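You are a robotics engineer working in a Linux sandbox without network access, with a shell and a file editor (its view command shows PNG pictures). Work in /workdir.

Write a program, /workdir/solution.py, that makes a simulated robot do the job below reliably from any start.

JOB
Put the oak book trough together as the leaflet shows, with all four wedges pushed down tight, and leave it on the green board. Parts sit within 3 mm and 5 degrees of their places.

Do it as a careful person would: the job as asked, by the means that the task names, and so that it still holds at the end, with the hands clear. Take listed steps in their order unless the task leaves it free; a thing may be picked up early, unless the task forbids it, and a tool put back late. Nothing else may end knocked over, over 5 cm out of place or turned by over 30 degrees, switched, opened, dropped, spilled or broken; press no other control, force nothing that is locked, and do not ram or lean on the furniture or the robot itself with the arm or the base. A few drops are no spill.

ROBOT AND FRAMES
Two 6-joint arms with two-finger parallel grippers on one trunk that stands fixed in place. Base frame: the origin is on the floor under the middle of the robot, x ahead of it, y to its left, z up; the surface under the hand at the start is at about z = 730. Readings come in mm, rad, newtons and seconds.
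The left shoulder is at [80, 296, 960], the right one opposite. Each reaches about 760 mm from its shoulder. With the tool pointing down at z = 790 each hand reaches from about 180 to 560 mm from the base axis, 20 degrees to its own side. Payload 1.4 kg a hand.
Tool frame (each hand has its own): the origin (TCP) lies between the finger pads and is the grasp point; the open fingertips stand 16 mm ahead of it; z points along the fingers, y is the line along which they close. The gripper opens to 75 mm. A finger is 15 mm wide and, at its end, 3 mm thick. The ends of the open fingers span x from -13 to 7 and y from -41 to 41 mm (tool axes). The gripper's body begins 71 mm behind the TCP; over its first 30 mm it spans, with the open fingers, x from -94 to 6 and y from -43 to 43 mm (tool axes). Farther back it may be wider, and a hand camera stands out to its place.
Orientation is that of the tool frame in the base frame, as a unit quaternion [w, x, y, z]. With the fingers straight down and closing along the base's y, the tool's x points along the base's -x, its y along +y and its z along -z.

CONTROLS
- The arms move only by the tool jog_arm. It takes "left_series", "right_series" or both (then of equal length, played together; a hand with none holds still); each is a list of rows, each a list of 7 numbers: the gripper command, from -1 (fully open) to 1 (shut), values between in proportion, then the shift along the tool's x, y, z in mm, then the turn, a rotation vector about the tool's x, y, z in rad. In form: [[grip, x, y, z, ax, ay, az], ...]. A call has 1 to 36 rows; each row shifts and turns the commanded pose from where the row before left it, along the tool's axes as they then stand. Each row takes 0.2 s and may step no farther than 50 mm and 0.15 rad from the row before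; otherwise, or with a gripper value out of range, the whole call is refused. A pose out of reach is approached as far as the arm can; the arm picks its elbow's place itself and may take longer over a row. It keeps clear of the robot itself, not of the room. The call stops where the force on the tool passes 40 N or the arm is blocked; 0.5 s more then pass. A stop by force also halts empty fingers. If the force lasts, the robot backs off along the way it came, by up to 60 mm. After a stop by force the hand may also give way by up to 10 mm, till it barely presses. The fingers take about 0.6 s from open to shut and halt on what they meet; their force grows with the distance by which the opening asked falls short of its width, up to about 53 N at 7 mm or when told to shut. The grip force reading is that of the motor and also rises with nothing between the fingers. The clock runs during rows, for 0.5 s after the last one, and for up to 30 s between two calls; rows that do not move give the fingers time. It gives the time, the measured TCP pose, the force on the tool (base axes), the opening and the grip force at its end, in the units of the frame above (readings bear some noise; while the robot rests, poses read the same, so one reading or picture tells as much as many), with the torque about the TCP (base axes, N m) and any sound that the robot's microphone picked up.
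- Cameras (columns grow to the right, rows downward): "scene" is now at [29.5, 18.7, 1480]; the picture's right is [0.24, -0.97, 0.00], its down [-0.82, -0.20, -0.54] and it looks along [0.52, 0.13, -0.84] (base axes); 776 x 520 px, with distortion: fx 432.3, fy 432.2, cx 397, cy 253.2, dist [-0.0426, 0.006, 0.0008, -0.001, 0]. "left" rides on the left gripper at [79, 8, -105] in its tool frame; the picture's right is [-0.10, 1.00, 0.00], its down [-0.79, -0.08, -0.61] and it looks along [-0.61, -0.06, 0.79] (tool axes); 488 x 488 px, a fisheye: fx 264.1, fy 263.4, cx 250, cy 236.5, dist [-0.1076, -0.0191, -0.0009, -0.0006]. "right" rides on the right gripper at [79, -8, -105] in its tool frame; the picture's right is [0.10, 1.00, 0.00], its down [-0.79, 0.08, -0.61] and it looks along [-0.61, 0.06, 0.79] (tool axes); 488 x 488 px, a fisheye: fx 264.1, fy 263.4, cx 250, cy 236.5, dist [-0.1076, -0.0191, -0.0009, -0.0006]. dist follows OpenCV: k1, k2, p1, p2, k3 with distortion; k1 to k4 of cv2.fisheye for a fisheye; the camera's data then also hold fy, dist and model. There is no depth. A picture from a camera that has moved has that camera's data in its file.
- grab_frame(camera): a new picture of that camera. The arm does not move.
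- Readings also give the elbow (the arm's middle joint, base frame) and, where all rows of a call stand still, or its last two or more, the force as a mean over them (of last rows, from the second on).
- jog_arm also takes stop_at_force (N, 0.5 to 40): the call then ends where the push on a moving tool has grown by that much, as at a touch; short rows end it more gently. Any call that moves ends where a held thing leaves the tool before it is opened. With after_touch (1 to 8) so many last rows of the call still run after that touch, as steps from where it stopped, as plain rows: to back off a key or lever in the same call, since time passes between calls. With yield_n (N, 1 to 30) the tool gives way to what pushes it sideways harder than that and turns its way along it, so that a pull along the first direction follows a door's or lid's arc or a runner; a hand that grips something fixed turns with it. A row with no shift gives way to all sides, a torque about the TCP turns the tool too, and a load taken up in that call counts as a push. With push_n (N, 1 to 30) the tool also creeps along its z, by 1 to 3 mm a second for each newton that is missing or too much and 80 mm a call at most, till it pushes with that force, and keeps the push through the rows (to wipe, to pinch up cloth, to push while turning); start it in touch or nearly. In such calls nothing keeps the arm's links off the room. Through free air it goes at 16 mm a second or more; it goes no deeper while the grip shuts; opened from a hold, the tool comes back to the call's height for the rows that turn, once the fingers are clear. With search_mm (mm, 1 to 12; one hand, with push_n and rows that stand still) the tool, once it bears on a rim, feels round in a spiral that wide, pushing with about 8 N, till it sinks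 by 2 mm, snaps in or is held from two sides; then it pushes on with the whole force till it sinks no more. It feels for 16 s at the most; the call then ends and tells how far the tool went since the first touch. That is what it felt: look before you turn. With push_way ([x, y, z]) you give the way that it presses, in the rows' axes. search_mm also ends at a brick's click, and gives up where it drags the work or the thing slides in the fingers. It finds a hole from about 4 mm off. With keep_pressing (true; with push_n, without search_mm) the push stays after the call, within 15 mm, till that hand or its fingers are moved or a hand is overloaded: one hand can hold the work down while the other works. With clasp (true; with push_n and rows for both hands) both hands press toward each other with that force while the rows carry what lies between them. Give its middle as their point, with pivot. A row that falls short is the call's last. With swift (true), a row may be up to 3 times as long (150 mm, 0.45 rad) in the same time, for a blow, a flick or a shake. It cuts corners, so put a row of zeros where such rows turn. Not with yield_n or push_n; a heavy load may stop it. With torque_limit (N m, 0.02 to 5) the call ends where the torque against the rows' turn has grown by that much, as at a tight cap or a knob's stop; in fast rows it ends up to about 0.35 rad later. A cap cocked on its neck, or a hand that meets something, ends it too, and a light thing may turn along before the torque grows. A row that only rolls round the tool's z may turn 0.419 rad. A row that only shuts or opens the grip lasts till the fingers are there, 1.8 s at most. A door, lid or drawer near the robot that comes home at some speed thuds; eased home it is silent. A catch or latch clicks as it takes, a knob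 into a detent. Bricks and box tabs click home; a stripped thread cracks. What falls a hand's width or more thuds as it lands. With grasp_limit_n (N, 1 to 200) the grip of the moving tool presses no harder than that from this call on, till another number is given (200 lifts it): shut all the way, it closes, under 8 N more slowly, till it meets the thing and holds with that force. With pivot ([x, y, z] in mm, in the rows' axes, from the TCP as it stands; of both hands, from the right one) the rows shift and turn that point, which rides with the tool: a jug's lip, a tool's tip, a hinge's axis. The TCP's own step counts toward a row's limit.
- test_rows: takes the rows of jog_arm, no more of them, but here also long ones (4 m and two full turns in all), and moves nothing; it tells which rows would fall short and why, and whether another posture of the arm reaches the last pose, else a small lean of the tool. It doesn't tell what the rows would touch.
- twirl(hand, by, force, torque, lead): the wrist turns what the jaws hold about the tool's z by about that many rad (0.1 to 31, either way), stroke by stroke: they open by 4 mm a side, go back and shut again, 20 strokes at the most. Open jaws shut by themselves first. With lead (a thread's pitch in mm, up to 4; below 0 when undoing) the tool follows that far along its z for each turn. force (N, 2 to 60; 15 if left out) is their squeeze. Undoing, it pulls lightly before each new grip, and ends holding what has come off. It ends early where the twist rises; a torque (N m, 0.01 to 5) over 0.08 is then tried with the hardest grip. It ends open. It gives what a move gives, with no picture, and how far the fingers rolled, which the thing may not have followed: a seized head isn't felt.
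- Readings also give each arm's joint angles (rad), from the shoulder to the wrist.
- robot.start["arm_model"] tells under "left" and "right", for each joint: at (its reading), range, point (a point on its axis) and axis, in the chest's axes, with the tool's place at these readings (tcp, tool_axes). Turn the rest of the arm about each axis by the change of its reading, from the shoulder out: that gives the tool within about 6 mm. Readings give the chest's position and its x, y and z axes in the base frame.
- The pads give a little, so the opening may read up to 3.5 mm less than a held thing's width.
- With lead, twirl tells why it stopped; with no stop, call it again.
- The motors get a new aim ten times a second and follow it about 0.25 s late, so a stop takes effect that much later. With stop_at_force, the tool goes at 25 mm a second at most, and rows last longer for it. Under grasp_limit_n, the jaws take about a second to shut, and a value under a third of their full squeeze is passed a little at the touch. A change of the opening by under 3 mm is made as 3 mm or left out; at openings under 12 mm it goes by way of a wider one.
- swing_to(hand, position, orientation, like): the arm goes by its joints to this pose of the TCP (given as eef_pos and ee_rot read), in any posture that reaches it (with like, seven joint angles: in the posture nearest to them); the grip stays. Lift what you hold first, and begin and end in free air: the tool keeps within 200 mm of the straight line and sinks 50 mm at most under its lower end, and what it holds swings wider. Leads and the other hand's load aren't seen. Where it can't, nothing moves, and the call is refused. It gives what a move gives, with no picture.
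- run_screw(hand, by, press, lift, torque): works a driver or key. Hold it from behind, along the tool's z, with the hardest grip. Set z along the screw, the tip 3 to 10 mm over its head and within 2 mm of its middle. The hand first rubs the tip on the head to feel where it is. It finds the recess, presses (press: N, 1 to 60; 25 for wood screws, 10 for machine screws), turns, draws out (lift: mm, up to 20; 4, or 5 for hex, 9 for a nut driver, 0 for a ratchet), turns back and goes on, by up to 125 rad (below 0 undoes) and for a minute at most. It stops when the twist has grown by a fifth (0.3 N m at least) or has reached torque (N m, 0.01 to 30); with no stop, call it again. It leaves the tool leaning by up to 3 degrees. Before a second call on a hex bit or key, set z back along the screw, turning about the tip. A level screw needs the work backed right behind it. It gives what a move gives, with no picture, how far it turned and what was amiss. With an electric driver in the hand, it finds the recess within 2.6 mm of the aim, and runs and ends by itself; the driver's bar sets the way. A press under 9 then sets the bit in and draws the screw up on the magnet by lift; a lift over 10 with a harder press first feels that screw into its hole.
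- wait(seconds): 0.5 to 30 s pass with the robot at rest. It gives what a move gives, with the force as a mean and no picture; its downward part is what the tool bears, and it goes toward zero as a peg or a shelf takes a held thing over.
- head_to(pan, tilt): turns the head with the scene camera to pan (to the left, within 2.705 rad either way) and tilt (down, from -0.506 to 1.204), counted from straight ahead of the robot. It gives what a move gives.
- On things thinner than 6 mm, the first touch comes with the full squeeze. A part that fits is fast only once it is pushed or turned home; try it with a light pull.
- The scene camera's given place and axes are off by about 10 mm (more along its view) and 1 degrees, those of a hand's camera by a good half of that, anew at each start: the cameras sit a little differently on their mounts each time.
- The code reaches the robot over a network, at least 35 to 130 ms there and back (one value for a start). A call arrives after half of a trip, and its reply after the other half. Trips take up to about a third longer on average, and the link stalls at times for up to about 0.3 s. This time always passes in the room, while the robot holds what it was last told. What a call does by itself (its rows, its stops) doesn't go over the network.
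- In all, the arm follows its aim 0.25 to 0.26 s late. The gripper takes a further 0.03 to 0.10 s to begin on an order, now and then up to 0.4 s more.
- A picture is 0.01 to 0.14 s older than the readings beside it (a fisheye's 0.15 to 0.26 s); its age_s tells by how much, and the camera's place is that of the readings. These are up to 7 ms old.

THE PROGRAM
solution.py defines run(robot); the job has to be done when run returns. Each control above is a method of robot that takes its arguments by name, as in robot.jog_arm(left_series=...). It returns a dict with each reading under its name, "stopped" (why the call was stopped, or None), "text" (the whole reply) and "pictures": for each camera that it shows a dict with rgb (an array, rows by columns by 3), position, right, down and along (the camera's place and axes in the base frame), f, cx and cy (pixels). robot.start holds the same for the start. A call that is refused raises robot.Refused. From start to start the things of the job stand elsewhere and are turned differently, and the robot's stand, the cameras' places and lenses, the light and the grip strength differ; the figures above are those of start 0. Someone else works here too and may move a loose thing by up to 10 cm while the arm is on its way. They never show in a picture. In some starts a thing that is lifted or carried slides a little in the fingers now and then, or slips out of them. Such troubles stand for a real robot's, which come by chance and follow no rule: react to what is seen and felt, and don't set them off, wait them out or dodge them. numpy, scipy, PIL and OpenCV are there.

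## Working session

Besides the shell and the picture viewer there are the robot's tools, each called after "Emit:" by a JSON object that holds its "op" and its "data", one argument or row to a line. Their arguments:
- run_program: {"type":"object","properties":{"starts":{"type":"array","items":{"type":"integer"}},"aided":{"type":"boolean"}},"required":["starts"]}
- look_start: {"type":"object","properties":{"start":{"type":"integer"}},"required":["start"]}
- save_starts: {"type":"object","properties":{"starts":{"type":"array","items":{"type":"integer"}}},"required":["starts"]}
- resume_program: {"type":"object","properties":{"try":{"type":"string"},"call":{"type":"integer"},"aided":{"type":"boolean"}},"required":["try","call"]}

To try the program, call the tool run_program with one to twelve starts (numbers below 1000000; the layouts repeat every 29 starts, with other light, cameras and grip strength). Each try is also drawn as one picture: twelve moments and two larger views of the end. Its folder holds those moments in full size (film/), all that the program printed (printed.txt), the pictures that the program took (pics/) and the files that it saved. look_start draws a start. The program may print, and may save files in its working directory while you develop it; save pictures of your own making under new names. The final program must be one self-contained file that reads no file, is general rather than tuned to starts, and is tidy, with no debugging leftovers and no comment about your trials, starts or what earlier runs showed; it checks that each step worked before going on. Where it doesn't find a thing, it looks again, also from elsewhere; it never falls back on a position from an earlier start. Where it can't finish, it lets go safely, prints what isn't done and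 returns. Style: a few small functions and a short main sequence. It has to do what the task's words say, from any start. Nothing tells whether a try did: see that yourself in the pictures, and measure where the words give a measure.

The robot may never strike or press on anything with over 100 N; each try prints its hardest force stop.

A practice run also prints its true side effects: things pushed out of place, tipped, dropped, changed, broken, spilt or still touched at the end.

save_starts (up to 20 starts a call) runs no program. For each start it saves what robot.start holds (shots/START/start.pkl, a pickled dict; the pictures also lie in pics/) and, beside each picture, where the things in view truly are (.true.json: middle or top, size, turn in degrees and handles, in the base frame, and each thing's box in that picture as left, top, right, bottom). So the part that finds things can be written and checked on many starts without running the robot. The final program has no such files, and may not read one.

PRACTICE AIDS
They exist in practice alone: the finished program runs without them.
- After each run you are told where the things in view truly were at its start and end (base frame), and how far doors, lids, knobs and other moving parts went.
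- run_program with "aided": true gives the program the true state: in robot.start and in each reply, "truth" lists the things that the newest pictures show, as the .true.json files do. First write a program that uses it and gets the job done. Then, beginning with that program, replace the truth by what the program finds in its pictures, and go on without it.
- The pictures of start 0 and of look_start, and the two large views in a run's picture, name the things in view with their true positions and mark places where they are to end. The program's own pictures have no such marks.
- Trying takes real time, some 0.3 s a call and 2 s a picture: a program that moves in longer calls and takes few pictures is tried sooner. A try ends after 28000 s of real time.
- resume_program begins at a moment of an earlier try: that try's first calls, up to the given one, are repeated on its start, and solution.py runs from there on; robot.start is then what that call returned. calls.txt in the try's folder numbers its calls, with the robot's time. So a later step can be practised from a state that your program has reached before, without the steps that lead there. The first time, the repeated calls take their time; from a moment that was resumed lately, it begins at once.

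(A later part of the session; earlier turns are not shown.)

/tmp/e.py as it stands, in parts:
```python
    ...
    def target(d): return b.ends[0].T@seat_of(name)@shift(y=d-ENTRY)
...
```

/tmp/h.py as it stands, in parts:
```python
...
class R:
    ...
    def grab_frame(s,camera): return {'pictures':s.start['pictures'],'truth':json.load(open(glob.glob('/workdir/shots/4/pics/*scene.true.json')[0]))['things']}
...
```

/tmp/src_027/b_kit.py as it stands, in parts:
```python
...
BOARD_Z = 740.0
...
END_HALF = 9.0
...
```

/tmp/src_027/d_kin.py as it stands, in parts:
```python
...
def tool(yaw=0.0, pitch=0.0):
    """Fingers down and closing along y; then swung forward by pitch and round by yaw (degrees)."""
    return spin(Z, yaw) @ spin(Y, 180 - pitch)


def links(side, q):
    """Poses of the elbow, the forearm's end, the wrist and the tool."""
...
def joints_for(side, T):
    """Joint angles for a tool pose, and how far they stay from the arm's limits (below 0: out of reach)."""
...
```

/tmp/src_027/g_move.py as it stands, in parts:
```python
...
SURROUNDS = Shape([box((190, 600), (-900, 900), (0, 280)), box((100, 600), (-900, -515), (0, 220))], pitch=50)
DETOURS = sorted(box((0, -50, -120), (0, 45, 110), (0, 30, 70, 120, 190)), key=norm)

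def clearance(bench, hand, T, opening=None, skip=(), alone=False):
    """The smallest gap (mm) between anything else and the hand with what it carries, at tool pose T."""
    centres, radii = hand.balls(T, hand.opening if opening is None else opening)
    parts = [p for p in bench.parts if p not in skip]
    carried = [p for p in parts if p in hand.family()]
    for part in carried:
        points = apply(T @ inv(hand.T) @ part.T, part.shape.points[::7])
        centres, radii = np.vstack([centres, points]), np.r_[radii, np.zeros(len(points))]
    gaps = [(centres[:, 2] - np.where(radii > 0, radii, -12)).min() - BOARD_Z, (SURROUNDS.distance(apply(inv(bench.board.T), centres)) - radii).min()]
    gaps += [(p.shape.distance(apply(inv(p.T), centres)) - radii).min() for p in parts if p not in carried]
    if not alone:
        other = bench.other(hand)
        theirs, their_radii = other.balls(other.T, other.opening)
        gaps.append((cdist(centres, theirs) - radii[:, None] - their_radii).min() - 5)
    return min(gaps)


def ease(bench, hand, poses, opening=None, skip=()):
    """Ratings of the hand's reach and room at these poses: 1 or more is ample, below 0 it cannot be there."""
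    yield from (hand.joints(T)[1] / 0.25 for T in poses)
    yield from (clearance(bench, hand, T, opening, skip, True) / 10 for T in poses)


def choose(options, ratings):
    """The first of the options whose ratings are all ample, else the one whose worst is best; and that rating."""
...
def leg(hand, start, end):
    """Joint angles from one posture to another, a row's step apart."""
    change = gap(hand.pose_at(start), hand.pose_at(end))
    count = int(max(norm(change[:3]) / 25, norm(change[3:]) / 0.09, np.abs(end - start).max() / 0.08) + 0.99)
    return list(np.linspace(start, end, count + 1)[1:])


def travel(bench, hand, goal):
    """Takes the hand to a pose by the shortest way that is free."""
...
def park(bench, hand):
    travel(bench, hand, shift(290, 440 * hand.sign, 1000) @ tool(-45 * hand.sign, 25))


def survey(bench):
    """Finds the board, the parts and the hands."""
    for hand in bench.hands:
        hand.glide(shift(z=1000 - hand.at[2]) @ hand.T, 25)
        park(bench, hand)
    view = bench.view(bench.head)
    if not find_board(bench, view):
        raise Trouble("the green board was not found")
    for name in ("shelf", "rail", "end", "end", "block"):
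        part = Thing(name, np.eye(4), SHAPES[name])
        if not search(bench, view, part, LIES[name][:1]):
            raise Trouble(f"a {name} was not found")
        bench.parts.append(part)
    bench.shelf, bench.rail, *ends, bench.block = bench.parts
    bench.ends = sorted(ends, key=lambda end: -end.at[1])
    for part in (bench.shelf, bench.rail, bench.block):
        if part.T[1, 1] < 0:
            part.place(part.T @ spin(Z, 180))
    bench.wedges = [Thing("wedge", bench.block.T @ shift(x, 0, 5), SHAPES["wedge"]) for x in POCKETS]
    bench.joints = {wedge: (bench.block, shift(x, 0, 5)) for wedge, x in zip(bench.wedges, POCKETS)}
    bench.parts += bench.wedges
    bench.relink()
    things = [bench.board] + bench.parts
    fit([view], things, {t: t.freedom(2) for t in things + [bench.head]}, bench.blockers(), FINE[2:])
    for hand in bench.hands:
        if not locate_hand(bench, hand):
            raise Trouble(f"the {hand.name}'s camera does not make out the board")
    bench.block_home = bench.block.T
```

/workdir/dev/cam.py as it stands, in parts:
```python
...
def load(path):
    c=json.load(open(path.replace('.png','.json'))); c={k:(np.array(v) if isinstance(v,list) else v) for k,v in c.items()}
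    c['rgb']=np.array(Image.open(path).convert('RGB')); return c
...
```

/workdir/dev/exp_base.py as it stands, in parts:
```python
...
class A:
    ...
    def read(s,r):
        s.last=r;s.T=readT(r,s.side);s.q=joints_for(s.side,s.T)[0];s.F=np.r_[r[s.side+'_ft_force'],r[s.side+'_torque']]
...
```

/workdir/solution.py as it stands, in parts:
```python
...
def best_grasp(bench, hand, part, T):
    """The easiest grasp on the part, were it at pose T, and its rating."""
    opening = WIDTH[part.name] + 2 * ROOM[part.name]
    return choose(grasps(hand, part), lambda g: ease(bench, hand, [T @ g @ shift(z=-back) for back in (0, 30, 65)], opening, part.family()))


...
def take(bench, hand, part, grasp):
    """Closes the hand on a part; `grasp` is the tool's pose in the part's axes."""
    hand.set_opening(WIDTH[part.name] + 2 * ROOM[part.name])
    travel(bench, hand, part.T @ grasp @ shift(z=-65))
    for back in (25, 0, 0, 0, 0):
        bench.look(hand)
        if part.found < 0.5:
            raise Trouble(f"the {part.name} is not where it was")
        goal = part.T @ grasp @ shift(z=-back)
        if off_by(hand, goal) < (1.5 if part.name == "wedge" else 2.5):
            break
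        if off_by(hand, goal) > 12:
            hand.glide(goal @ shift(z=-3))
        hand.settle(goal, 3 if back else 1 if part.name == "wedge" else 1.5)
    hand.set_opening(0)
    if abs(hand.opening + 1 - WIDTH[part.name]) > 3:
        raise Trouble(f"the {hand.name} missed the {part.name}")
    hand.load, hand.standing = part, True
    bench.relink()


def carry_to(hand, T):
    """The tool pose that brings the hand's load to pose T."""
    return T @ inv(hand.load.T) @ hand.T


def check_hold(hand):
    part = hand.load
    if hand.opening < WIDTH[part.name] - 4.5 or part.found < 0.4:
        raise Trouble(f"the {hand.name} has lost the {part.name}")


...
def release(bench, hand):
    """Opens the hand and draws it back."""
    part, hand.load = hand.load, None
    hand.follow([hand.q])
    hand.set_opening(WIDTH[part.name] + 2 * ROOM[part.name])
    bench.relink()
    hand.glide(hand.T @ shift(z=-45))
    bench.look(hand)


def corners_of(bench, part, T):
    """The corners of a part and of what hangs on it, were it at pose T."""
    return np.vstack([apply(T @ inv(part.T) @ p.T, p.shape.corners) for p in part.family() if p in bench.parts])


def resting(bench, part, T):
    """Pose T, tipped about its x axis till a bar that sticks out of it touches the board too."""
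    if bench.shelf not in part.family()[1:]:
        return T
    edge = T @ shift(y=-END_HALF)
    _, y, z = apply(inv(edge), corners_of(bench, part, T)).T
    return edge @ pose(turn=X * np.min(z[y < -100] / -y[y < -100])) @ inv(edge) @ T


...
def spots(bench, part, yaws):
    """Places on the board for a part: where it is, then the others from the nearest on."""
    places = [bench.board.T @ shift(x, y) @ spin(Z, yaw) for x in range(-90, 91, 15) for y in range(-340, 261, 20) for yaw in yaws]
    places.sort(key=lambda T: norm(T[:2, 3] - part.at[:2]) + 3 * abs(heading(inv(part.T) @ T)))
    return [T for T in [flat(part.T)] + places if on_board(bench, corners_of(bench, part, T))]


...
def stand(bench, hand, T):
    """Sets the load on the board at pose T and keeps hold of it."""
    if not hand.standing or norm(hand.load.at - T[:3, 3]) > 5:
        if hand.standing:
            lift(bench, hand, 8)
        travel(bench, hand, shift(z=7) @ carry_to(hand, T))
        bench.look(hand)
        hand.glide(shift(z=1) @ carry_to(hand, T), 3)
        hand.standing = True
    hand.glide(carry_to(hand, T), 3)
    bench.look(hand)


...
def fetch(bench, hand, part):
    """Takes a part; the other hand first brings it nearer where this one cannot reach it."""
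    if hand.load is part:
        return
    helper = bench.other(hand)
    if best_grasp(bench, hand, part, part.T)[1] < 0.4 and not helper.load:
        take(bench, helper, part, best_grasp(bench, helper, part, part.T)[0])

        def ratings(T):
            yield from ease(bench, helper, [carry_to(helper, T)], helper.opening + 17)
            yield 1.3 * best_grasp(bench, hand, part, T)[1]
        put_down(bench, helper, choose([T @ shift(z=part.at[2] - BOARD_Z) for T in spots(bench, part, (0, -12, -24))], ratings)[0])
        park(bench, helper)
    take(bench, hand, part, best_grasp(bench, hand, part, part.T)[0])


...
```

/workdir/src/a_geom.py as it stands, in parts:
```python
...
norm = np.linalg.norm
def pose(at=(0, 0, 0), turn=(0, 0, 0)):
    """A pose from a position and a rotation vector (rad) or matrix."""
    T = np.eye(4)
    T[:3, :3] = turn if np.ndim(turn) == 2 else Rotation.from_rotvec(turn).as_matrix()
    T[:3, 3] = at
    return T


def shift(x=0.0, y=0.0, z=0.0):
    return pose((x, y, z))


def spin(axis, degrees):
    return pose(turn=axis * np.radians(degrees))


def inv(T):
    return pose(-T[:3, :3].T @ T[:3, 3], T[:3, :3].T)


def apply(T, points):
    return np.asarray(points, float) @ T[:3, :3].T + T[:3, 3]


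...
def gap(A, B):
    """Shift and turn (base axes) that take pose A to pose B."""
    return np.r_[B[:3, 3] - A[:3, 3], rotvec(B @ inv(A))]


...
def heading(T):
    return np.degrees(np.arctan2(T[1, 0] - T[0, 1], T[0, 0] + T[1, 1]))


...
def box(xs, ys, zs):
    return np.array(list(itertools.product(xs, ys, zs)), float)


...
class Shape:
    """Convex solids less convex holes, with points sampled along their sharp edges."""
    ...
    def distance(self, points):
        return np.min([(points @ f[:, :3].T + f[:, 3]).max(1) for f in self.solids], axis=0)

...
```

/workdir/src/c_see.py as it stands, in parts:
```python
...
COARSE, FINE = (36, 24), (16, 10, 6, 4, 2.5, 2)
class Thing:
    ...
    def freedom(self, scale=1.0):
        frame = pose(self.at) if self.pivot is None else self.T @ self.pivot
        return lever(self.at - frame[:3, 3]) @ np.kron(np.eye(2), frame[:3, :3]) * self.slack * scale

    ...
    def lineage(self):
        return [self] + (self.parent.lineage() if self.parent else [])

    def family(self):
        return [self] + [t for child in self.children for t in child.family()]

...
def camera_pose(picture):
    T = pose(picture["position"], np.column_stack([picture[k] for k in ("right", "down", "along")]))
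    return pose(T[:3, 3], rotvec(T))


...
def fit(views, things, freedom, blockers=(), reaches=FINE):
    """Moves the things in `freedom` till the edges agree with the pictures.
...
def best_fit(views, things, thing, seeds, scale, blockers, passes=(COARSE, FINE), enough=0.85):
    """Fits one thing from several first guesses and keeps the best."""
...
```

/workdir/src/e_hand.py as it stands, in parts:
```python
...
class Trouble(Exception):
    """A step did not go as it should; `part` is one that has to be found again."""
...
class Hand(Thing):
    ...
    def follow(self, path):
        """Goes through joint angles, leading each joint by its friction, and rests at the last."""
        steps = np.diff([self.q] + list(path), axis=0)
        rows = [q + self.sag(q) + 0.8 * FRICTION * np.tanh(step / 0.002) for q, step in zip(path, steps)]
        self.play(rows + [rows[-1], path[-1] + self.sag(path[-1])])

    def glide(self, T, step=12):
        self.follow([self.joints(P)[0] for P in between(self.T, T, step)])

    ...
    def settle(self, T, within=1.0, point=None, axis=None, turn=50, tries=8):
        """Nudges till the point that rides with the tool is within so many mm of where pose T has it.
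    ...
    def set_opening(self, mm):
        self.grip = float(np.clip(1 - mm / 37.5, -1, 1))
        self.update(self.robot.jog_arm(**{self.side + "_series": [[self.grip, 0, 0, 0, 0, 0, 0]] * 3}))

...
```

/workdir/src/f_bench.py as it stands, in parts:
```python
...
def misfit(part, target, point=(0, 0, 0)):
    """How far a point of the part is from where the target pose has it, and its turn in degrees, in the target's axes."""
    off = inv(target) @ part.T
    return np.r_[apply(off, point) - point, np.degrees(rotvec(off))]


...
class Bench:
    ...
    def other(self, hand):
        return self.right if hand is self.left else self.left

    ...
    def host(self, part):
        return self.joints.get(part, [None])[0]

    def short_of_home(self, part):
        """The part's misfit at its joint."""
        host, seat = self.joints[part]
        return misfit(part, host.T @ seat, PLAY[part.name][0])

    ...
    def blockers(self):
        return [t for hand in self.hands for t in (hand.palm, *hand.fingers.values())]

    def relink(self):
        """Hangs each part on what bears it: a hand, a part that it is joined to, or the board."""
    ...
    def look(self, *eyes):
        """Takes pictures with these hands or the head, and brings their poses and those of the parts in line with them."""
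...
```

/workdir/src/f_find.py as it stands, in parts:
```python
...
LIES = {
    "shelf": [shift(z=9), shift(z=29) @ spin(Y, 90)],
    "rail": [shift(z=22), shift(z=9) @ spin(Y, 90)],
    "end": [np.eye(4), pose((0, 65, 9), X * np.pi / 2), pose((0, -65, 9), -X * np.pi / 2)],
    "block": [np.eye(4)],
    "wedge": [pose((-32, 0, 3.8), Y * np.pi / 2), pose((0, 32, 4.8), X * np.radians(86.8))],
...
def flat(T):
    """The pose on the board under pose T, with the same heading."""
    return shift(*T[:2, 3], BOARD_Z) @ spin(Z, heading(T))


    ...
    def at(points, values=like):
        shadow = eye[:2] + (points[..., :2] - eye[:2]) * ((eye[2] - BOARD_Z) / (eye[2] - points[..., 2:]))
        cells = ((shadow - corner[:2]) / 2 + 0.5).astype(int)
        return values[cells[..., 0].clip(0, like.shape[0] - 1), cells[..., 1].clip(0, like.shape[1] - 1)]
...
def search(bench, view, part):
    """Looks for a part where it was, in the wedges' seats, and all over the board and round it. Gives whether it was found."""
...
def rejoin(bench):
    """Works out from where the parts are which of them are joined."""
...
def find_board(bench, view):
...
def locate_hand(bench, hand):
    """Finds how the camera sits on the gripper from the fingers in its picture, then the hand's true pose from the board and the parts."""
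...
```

```bash
cd /workdir && python3 - <<'EOF'
def sub(f,a,b,n=1):
    s=open(f).read(); assert s.count(a)>=1,(f,a); assert n!=1 or s.count(a)==1,(f,a,s.count(a)); open(f,'w').write(s.replace(a,b))
f='src/g_move.py'
sub(f,'''DETOURS =''','''# The robot's trunk and shoulders, which it will not take its hands near.
TRUNK = Shape([box((-200, 172), (-412, 412), (600, 868))] + [box((-20, 140), (y - 70, y + 70), (600, 985)) for y in (300, -300)], pitch=50)
DETOURS =''')
sub(f,'''    parts = [p for p in bench.parts if p not in skip]
''','''    as_read = links(hand.side, joints_for(hand.side, inv(hand.base) @ T)[0] - hand.offsets)[-1]
    gaps = [(TRUNK.distance(apply(as_read @ inv(T), centres)) - radii).min()]
    parts = [p for p in bench.parts if p not in skip]
''')
sub(f,'''    gaps = [(centres[:, 2]''','''    gaps += [(centres[:, 2]''')
sub(f,"norm(change[3:]) / 0.09, np.abs(end - start).max() / 0.08)","norm(change[3:]) / 0.11, np.abs(end - start).max() / 0.1)")
s=open(f).read(); i=s.index('def survey')
s=s[:i]+'''def viewpoints(bench):
    """Pictures of the board: from the head, then from each empty hand held over it."""
    yield bench.view(bench.head.camera)
    for y, hand in itertools.product((200, 0), bench.hands):
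        if not hand.load:
            places = [bench.board.T @ shift(x, hand.sign * (y - nearer), 190) @ tool(0, -10) for nearer in (0, 70, -70, -140, 140) for x in (0, -60, -120)]
            place, rating = choose(places, lambda T: ease(bench, hand, [T]))
            if rating > 0.3:
                travel(bench, hand, place)
                bench.look(hand)
                yield bench.views[0]
                park(bench, hand)


def find_again(bench, lost):
    """Finds the lost parts, and any others that are not where they were thought to be."""
    for view in viewpoints(bench):
        bench.relink()
        loose = sorted((p for p in bench.parts if p.lineage()[-1] in bench.parts), key=lambda p: len(p.lineage()))
        fit([view], loose, {p: p.freedom(2) for p in loose}, bench.blockers() + [p for p in bench.parts if p not in loose], FINE[2:])
        doubted = [p for p in loose if p in lost or (p.found < 0.75 and p.in_view > 25 and not view.fisheye)]
        for part in doubted:
            part.found = 0
        lost = [p for p in doubted if not search(bench, view, p)]
        if not lost:
            return rejoin(bench)
    raise Trouble(f"the {lost[0].name} was not found", lost[0])


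def survey(bench):
    """Finds the board, the parts and the hands."""
    for hand in bench.hands:
        hand.glide(shift(z=1000 - hand.at[2]) @ hand.T, 25)
        bench.board.place(shift(450, 50, BOARD_Z))
        park(bench, hand)
    for pan, tilt in ((None, None), (0, 1.0), (0.4, 1.0), (-0.4, 1.0)):
        if tilt:
            bench.robot.head_to(pan=pan, tilt=tilt)
            bench.head.place(camera_pose(bench.robot.grab_frame(camera="scene")["pictures"]["scene"]))
        view = bench.view(bench.head.camera)
        if find_board(bench, view):
            break
    else:
        raise Trouble("the green board was not found")
    lost = [p for p in (*bench.bars, *bench.ends, bench.block) if not search(bench, view, p)]
    things = [bench.board] + bench.parts
    fit([view], things, {t: t.freedom(2) for t in things} | {bench.head: bench.head.freedom(20)}, bench.blockers(), FINE[2:])
    for hand in bench.hands:
        for yaw in (45, 25, 60):
            if locate_hand(bench, hand):
                break
            travel(bench, hand, shift(310, 380 * hand.sign, 980) @ tool(-yaw * hand.sign, 10))
        else:
            raise Trouble(f"the {hand.name}'s camera does not make out the board")
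    if lost:
        find_again(bench, lost)
    bench.ends.sort(key=lambda end: -end.at[1])
'''
open(f,'w').write(s)
EOF
cat > src/h_grip.py <<'EOF'


# ---------------------------------------------------------------- taking, carrying and letting go

# Each part's width between fingers that close along its x, y or z, and the room left on either side as they come and go.
WIDTHS = {"shelf": (58, 0, 18), "rail": (18, 0, 44), "end": (0, 18, 0), "block": (0, 44, 0), "wedge": (7.6, 12.3, 0)}
ROOM = {"shelf": 8.5, "rail": 11, "end": 14, "block": 12, "wedge": 7}


def width_at(part, grasp):
    return WIDTHS[part.name][np.abs(grasp[:3, 1]).argmax()]


def opening_for(part, grasp):
    return width_at(part, grasp) + 2 * ROOM[part.name]


def grasps(hand, part):
    """Tool poses, in the part's axes, in which the hand can hold it as it lies."""
    up = part.T[2, :3]
    if part.name == "end":
        return [shift(-18, 0, 98) @ tool(0, pitch) for pitch in (35, 20, 50)] * bool(up[2] > 0.7)
    if part.name == "block":
        return [shift(-55, 0, 24) @ tool(0, pitch) for pitch in (30, 15, 45)]
    if part.name == "wedge":
        across = np.cross(up, Z) / norm(np.cross(up, Z))
        lying = pose((0, 0, 22), np.column_stack([np.cross(across, up), across, up]))
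        return [lying @ shift(z=12.5) @ tool(yaw, pitch) for pitch in (0, 20, -20) for yaw in (0, 180)]
    return [spin(Y, 0 if up[2] > 0.7 else -90) @ shift(0, hand.sign * y, 9) @ tool(-90 * hand.sign, pitch) for y in (25, 50) for pitch in (28, 40, 15)]


def best_grasp(bench, hand, part, T):
    """The easiest grasp on the part, were it at pose T, and its rating."""
    def ratings(grasp):
        return ease(bench, hand, [T @ grasp @ shift(z=-back) for back in (0, 30, 65)], opening_for(part, grasp), part.family())
    return choose(grasps(hand, part), ratings)


def off_by(hand, T):
    miss = gap(hand.T, T)
    return norm(np.r_[miss[:3], 50 * miss[3:]])


def gauge(bench, wedge):
    """How far a wedge stands above its seat in the last picture. Mainly its ends show that, so several depths are tried."""
    up = bench.short_of_home(wedge)[2]
    seeds = [wedge.T @ shift(z=height - up) for height in (up, 0, 3, 6, 10, 15, 21, 28)]
    others = [p for p in bench.parts if p is not wedge] + bench.blockers()
    wedge.found = best_fit(bench.views, [wedge], wedge, seeds, 2, others, [FINE[2:]], enough=0.97)
    return bench.short_of_home(wedge)[2]


def come_near(bench, hand, part, grasp):
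    """Brings the open hand in front of its grasp on a part, and makes sure of the part from there."""
    hand.set_opening(opening_for(part, grasp))
    for _ in range(3):
        travel(bench, hand, part.T @ grasp @ shift(z=-65))
        bench.look(hand)
        if part in bench.wedges and bench.host(part) in bench.bars:
            gauge(bench, part)
        elif part.found < 0.75 and not part.parent:
            search(bench, bench.views[0], part)
        if part.found > 0.5 and off_by(hand, part.T @ grasp @ shift(z=-65)) < 22:
            return
    raise Trouble(f"the {part.name} is not where it was", part)


def take(bench, hand, part, grasp):
    """Closes the hand on a part; `grasp` is the tool's pose in the part's axes."""
    come_near(bench, hand, part, grasp)
    within = 1 if part.name == "wedge" else 1.6
    for back in (25, 0, 0, 0):
        goal, seen_at = part.T @ grasp @ shift(z=-back), part.at
        if off_by(hand, goal) < 1.5 * within:
            break
        if off_by(hand, goal) > 12:
            hand.glide(goal @ shift(z=-3))
        hand.settle(goal, 3 if back else within)
        bench.look(hand)
        if norm(part.at - seen_at) > 12 or (part.found < 0.5 and (back or part not in bench.wedges)):
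            raise Trouble(f"the {part.name} has moved", part)
    hand.set_opening(0)
    hand.width = width_at(part, grasp)
    if abs(hand.opening + 1 - hand.width) > 3:
        raise Trouble(f"the {hand.name} missed the {part.name}", part)
    hand.load, hand.standing, part.handled = part, True, True
    bench.relink()


def carry_to(hand, T):
    """The tool pose that brings the hand's load to pose T."""
    return T @ inv(hand.load.T) @ hand.T


def check_hold(hand):
    part = hand.load
    if hand.opening < hand.width - 4.5 or part.found < 0.4:
        raise Trouble(f"the {hand.name} has lost the {part.name}", part)


def lift(bench, hand, mm):
    hand.standing = False
    hand.glide(shift(z=mm) @ hand.T, 8)
    bench.look(hand)
    check_hold(hand)


def release(bench, hand):
    """Opens the hand and draws it back."""
    part, hand.load = hand.load, None
    hand.follow([hand.q])
    hand.set_opening(hand.width + 2 * ROOM[part.name])
    bench.relink()
    hand.glide(hand.T @ shift(z=-45))
    bench.look(hand)


def corners_of(bench, part, T):
    """The corners of a part and of what hangs on it, were it at pose T."""
    return np.vstack([apply(T @ inv(part.T) @ p.T, p.shape.corners) for p in part.family() if p in bench.parts])


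def resting(bench, part, T):
    """Pose T, tipped about its x axis till a bar that sticks out of it touches the board too."""
    if bench.shelf not in part.family()[1:] or bench.ends[1] in part.family():
        return T
    edge = T @ shift(y=-END_HALF)
    _, y, z = apply(inv(edge), corners_of(bench, part, T)).T
    return edge @ pose(turn=X * np.min(z[y < -100] / -y[y < -100])) @ inv(edge) @ T


def on_board(bench, points):
    return (np.abs(apply(inv(bench.board.T), points)[:, :2]) < (162, 375)).all()


def spots(bench, part, yaws):
    """Places on the board for a part: where it is, then the others from the nearest on."""
    places = [bench.board.T @ shift(x, y) @ spin(Z, yaw) for x in range(-90, 91, 15) for y in range(-340, 261, 20) for yaw in yaws]
    places.sort(key=lambda T: norm(T[:2, 3] - part.at[:2]) + 3 * abs(heading(inv(flat(part.T)) @ T)))
    return [T for T in [flat(part.T)] + places if on_board(bench, corners_of(bench, part, T))]


def stand(bench, hand, T):
    """Sets the load on the board at pose T and keeps hold of it."""
    if not hand.standing or norm(hand.load.at - T[:3, 3]) > 5:
        if hand.standing:
            lift(bench, hand, 8)
        travel(bench, hand, shift(z=7) @ carry_to(hand, T))
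        bench.look(hand)
        check_hold(hand)
        hand.glide(shift(z=1) @ carry_to(hand, T), 3)
        hand.standing = True
    hand.glide(carry_to(hand, T), 3)
    bench.look(hand)


def put_down(bench, hand, T):
    stand(bench, hand, T)
    if bench.shelf in hand.load.family()[1:]:
        stand(bench, hand, resting(bench, hand.load, flat(hand.load.T)))
    release(bench, hand)


def fetch(bench, hand, part):
    """Takes a part; the other hand first brings it nearer where this one cannot reach it."""
    if hand.load is part:
        return
    helper, lie = bench.other(hand), inv(flat(part.T)) @ part.T
    if best_grasp(bench, hand, part, part.T)[1] < 0.4 < best_grasp(bench, helper, part, part.T)[1]:
        if helper.load:
            set_aside(bench, helper)
        take(bench, helper, part, best_grasp(bench, helper, part, part.T)[0])

        def ratings(T):
            yield from ease(bench, helper, [carry_to(helper, T)], helper.opening + 17)
            yield 1.3 * best_grasp(bench, hand, part, T)[1]
        yaws = range(0, 360, 45) if part in bench.wedges else (0, -12, -24)
        put_down(bench, helper, choose([T @ lie for T in spots(bench, part, yaws)], ratings)[0])
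        park(bench, helper)
    grasp, rating = best_grasp(bench, hand, part, part.T)
    if rating < -0.3:
        raise Trouble(f"the {hand.name} cannot get at the {part.name}")
    take(bench, hand, part, grasp)


def set_aside(bench, hand):
    """Puts the hand's load down on the nearest free place."""
    part = hand.load
    if not hand.standing:
        lies = [lie for lie in LIES[part.name] if (lie @ inv(part.T) @ hand.T)[2, 2] < -0.5] or LIES[part.name]
        places = [resting(bench, part, T @ lies[0]) for T in spots(bench, part, range(-180, 180, 45) if part in bench.wedges else (0, -20, 20))]
        stand(bench, hand, choose(places, lambda T: ease(bench, hand, [carry_to(hand, T), carry_to(hand, T) @ shift(z=-45)], hand.opening + 20))[0])
    if bench.shelf in part.family()[1:]:
        stand(bench, hand, resting(bench, part, flat(part.T)))
    release(bench, hand)
EOF
cat > src/i_join.py <<'EOF'


# ---------------------------------------------------------------- tenons into mortises

# How far off the nose may be before it is led in (mm, degrees).
TENON_AIM, WEDGE_AIM = (0.9, 3.5, 0.9, 2, 1.3, 2), (0.6, 1.2, 3, 3, 2.5, 2.5)


def feed(bench, hand, target, nose, axis, within, eyes):
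    """Leads the nose of the hand's load into its hole. `target(depth)` is the load's pose that many mm in, along its axis."""
    part = hand.load

    def aim(T, tries):
        hand.settle(carry_to(hand, T), 0.8 * within[0], apply(part.T, nose), part.T[:3, :3] @ axis, 50 if part.name == "end" else 22, tries)

    def miss_at(T):
        bench.look(*eyes)
        check_hold(hand)
        miss = misfit(part, T, nose)
        if norm(miss[:3]) > 40:
            raise Trouble(f"the hole for the {part.name} is not where it was")
        return miss
    for aside in (shift(x=k * within[0]) for k in (0, 0, 2, -2, 4, -4)):
        for _ in range(5):
            bench.look(*eyes)
            miss = miss_at(target(-2.5) @ aside)
            if (np.abs(miss) < within).all():
                break
            if norm(miss[:3]) > 8:
                hand.glide(carry_to(hand, target(-7)), 4)
            aim(target(-2.5) @ aside, 6)
    raise Trouble(f"the {part.name} does not enter")
EOF
```

```text
(no output)
```

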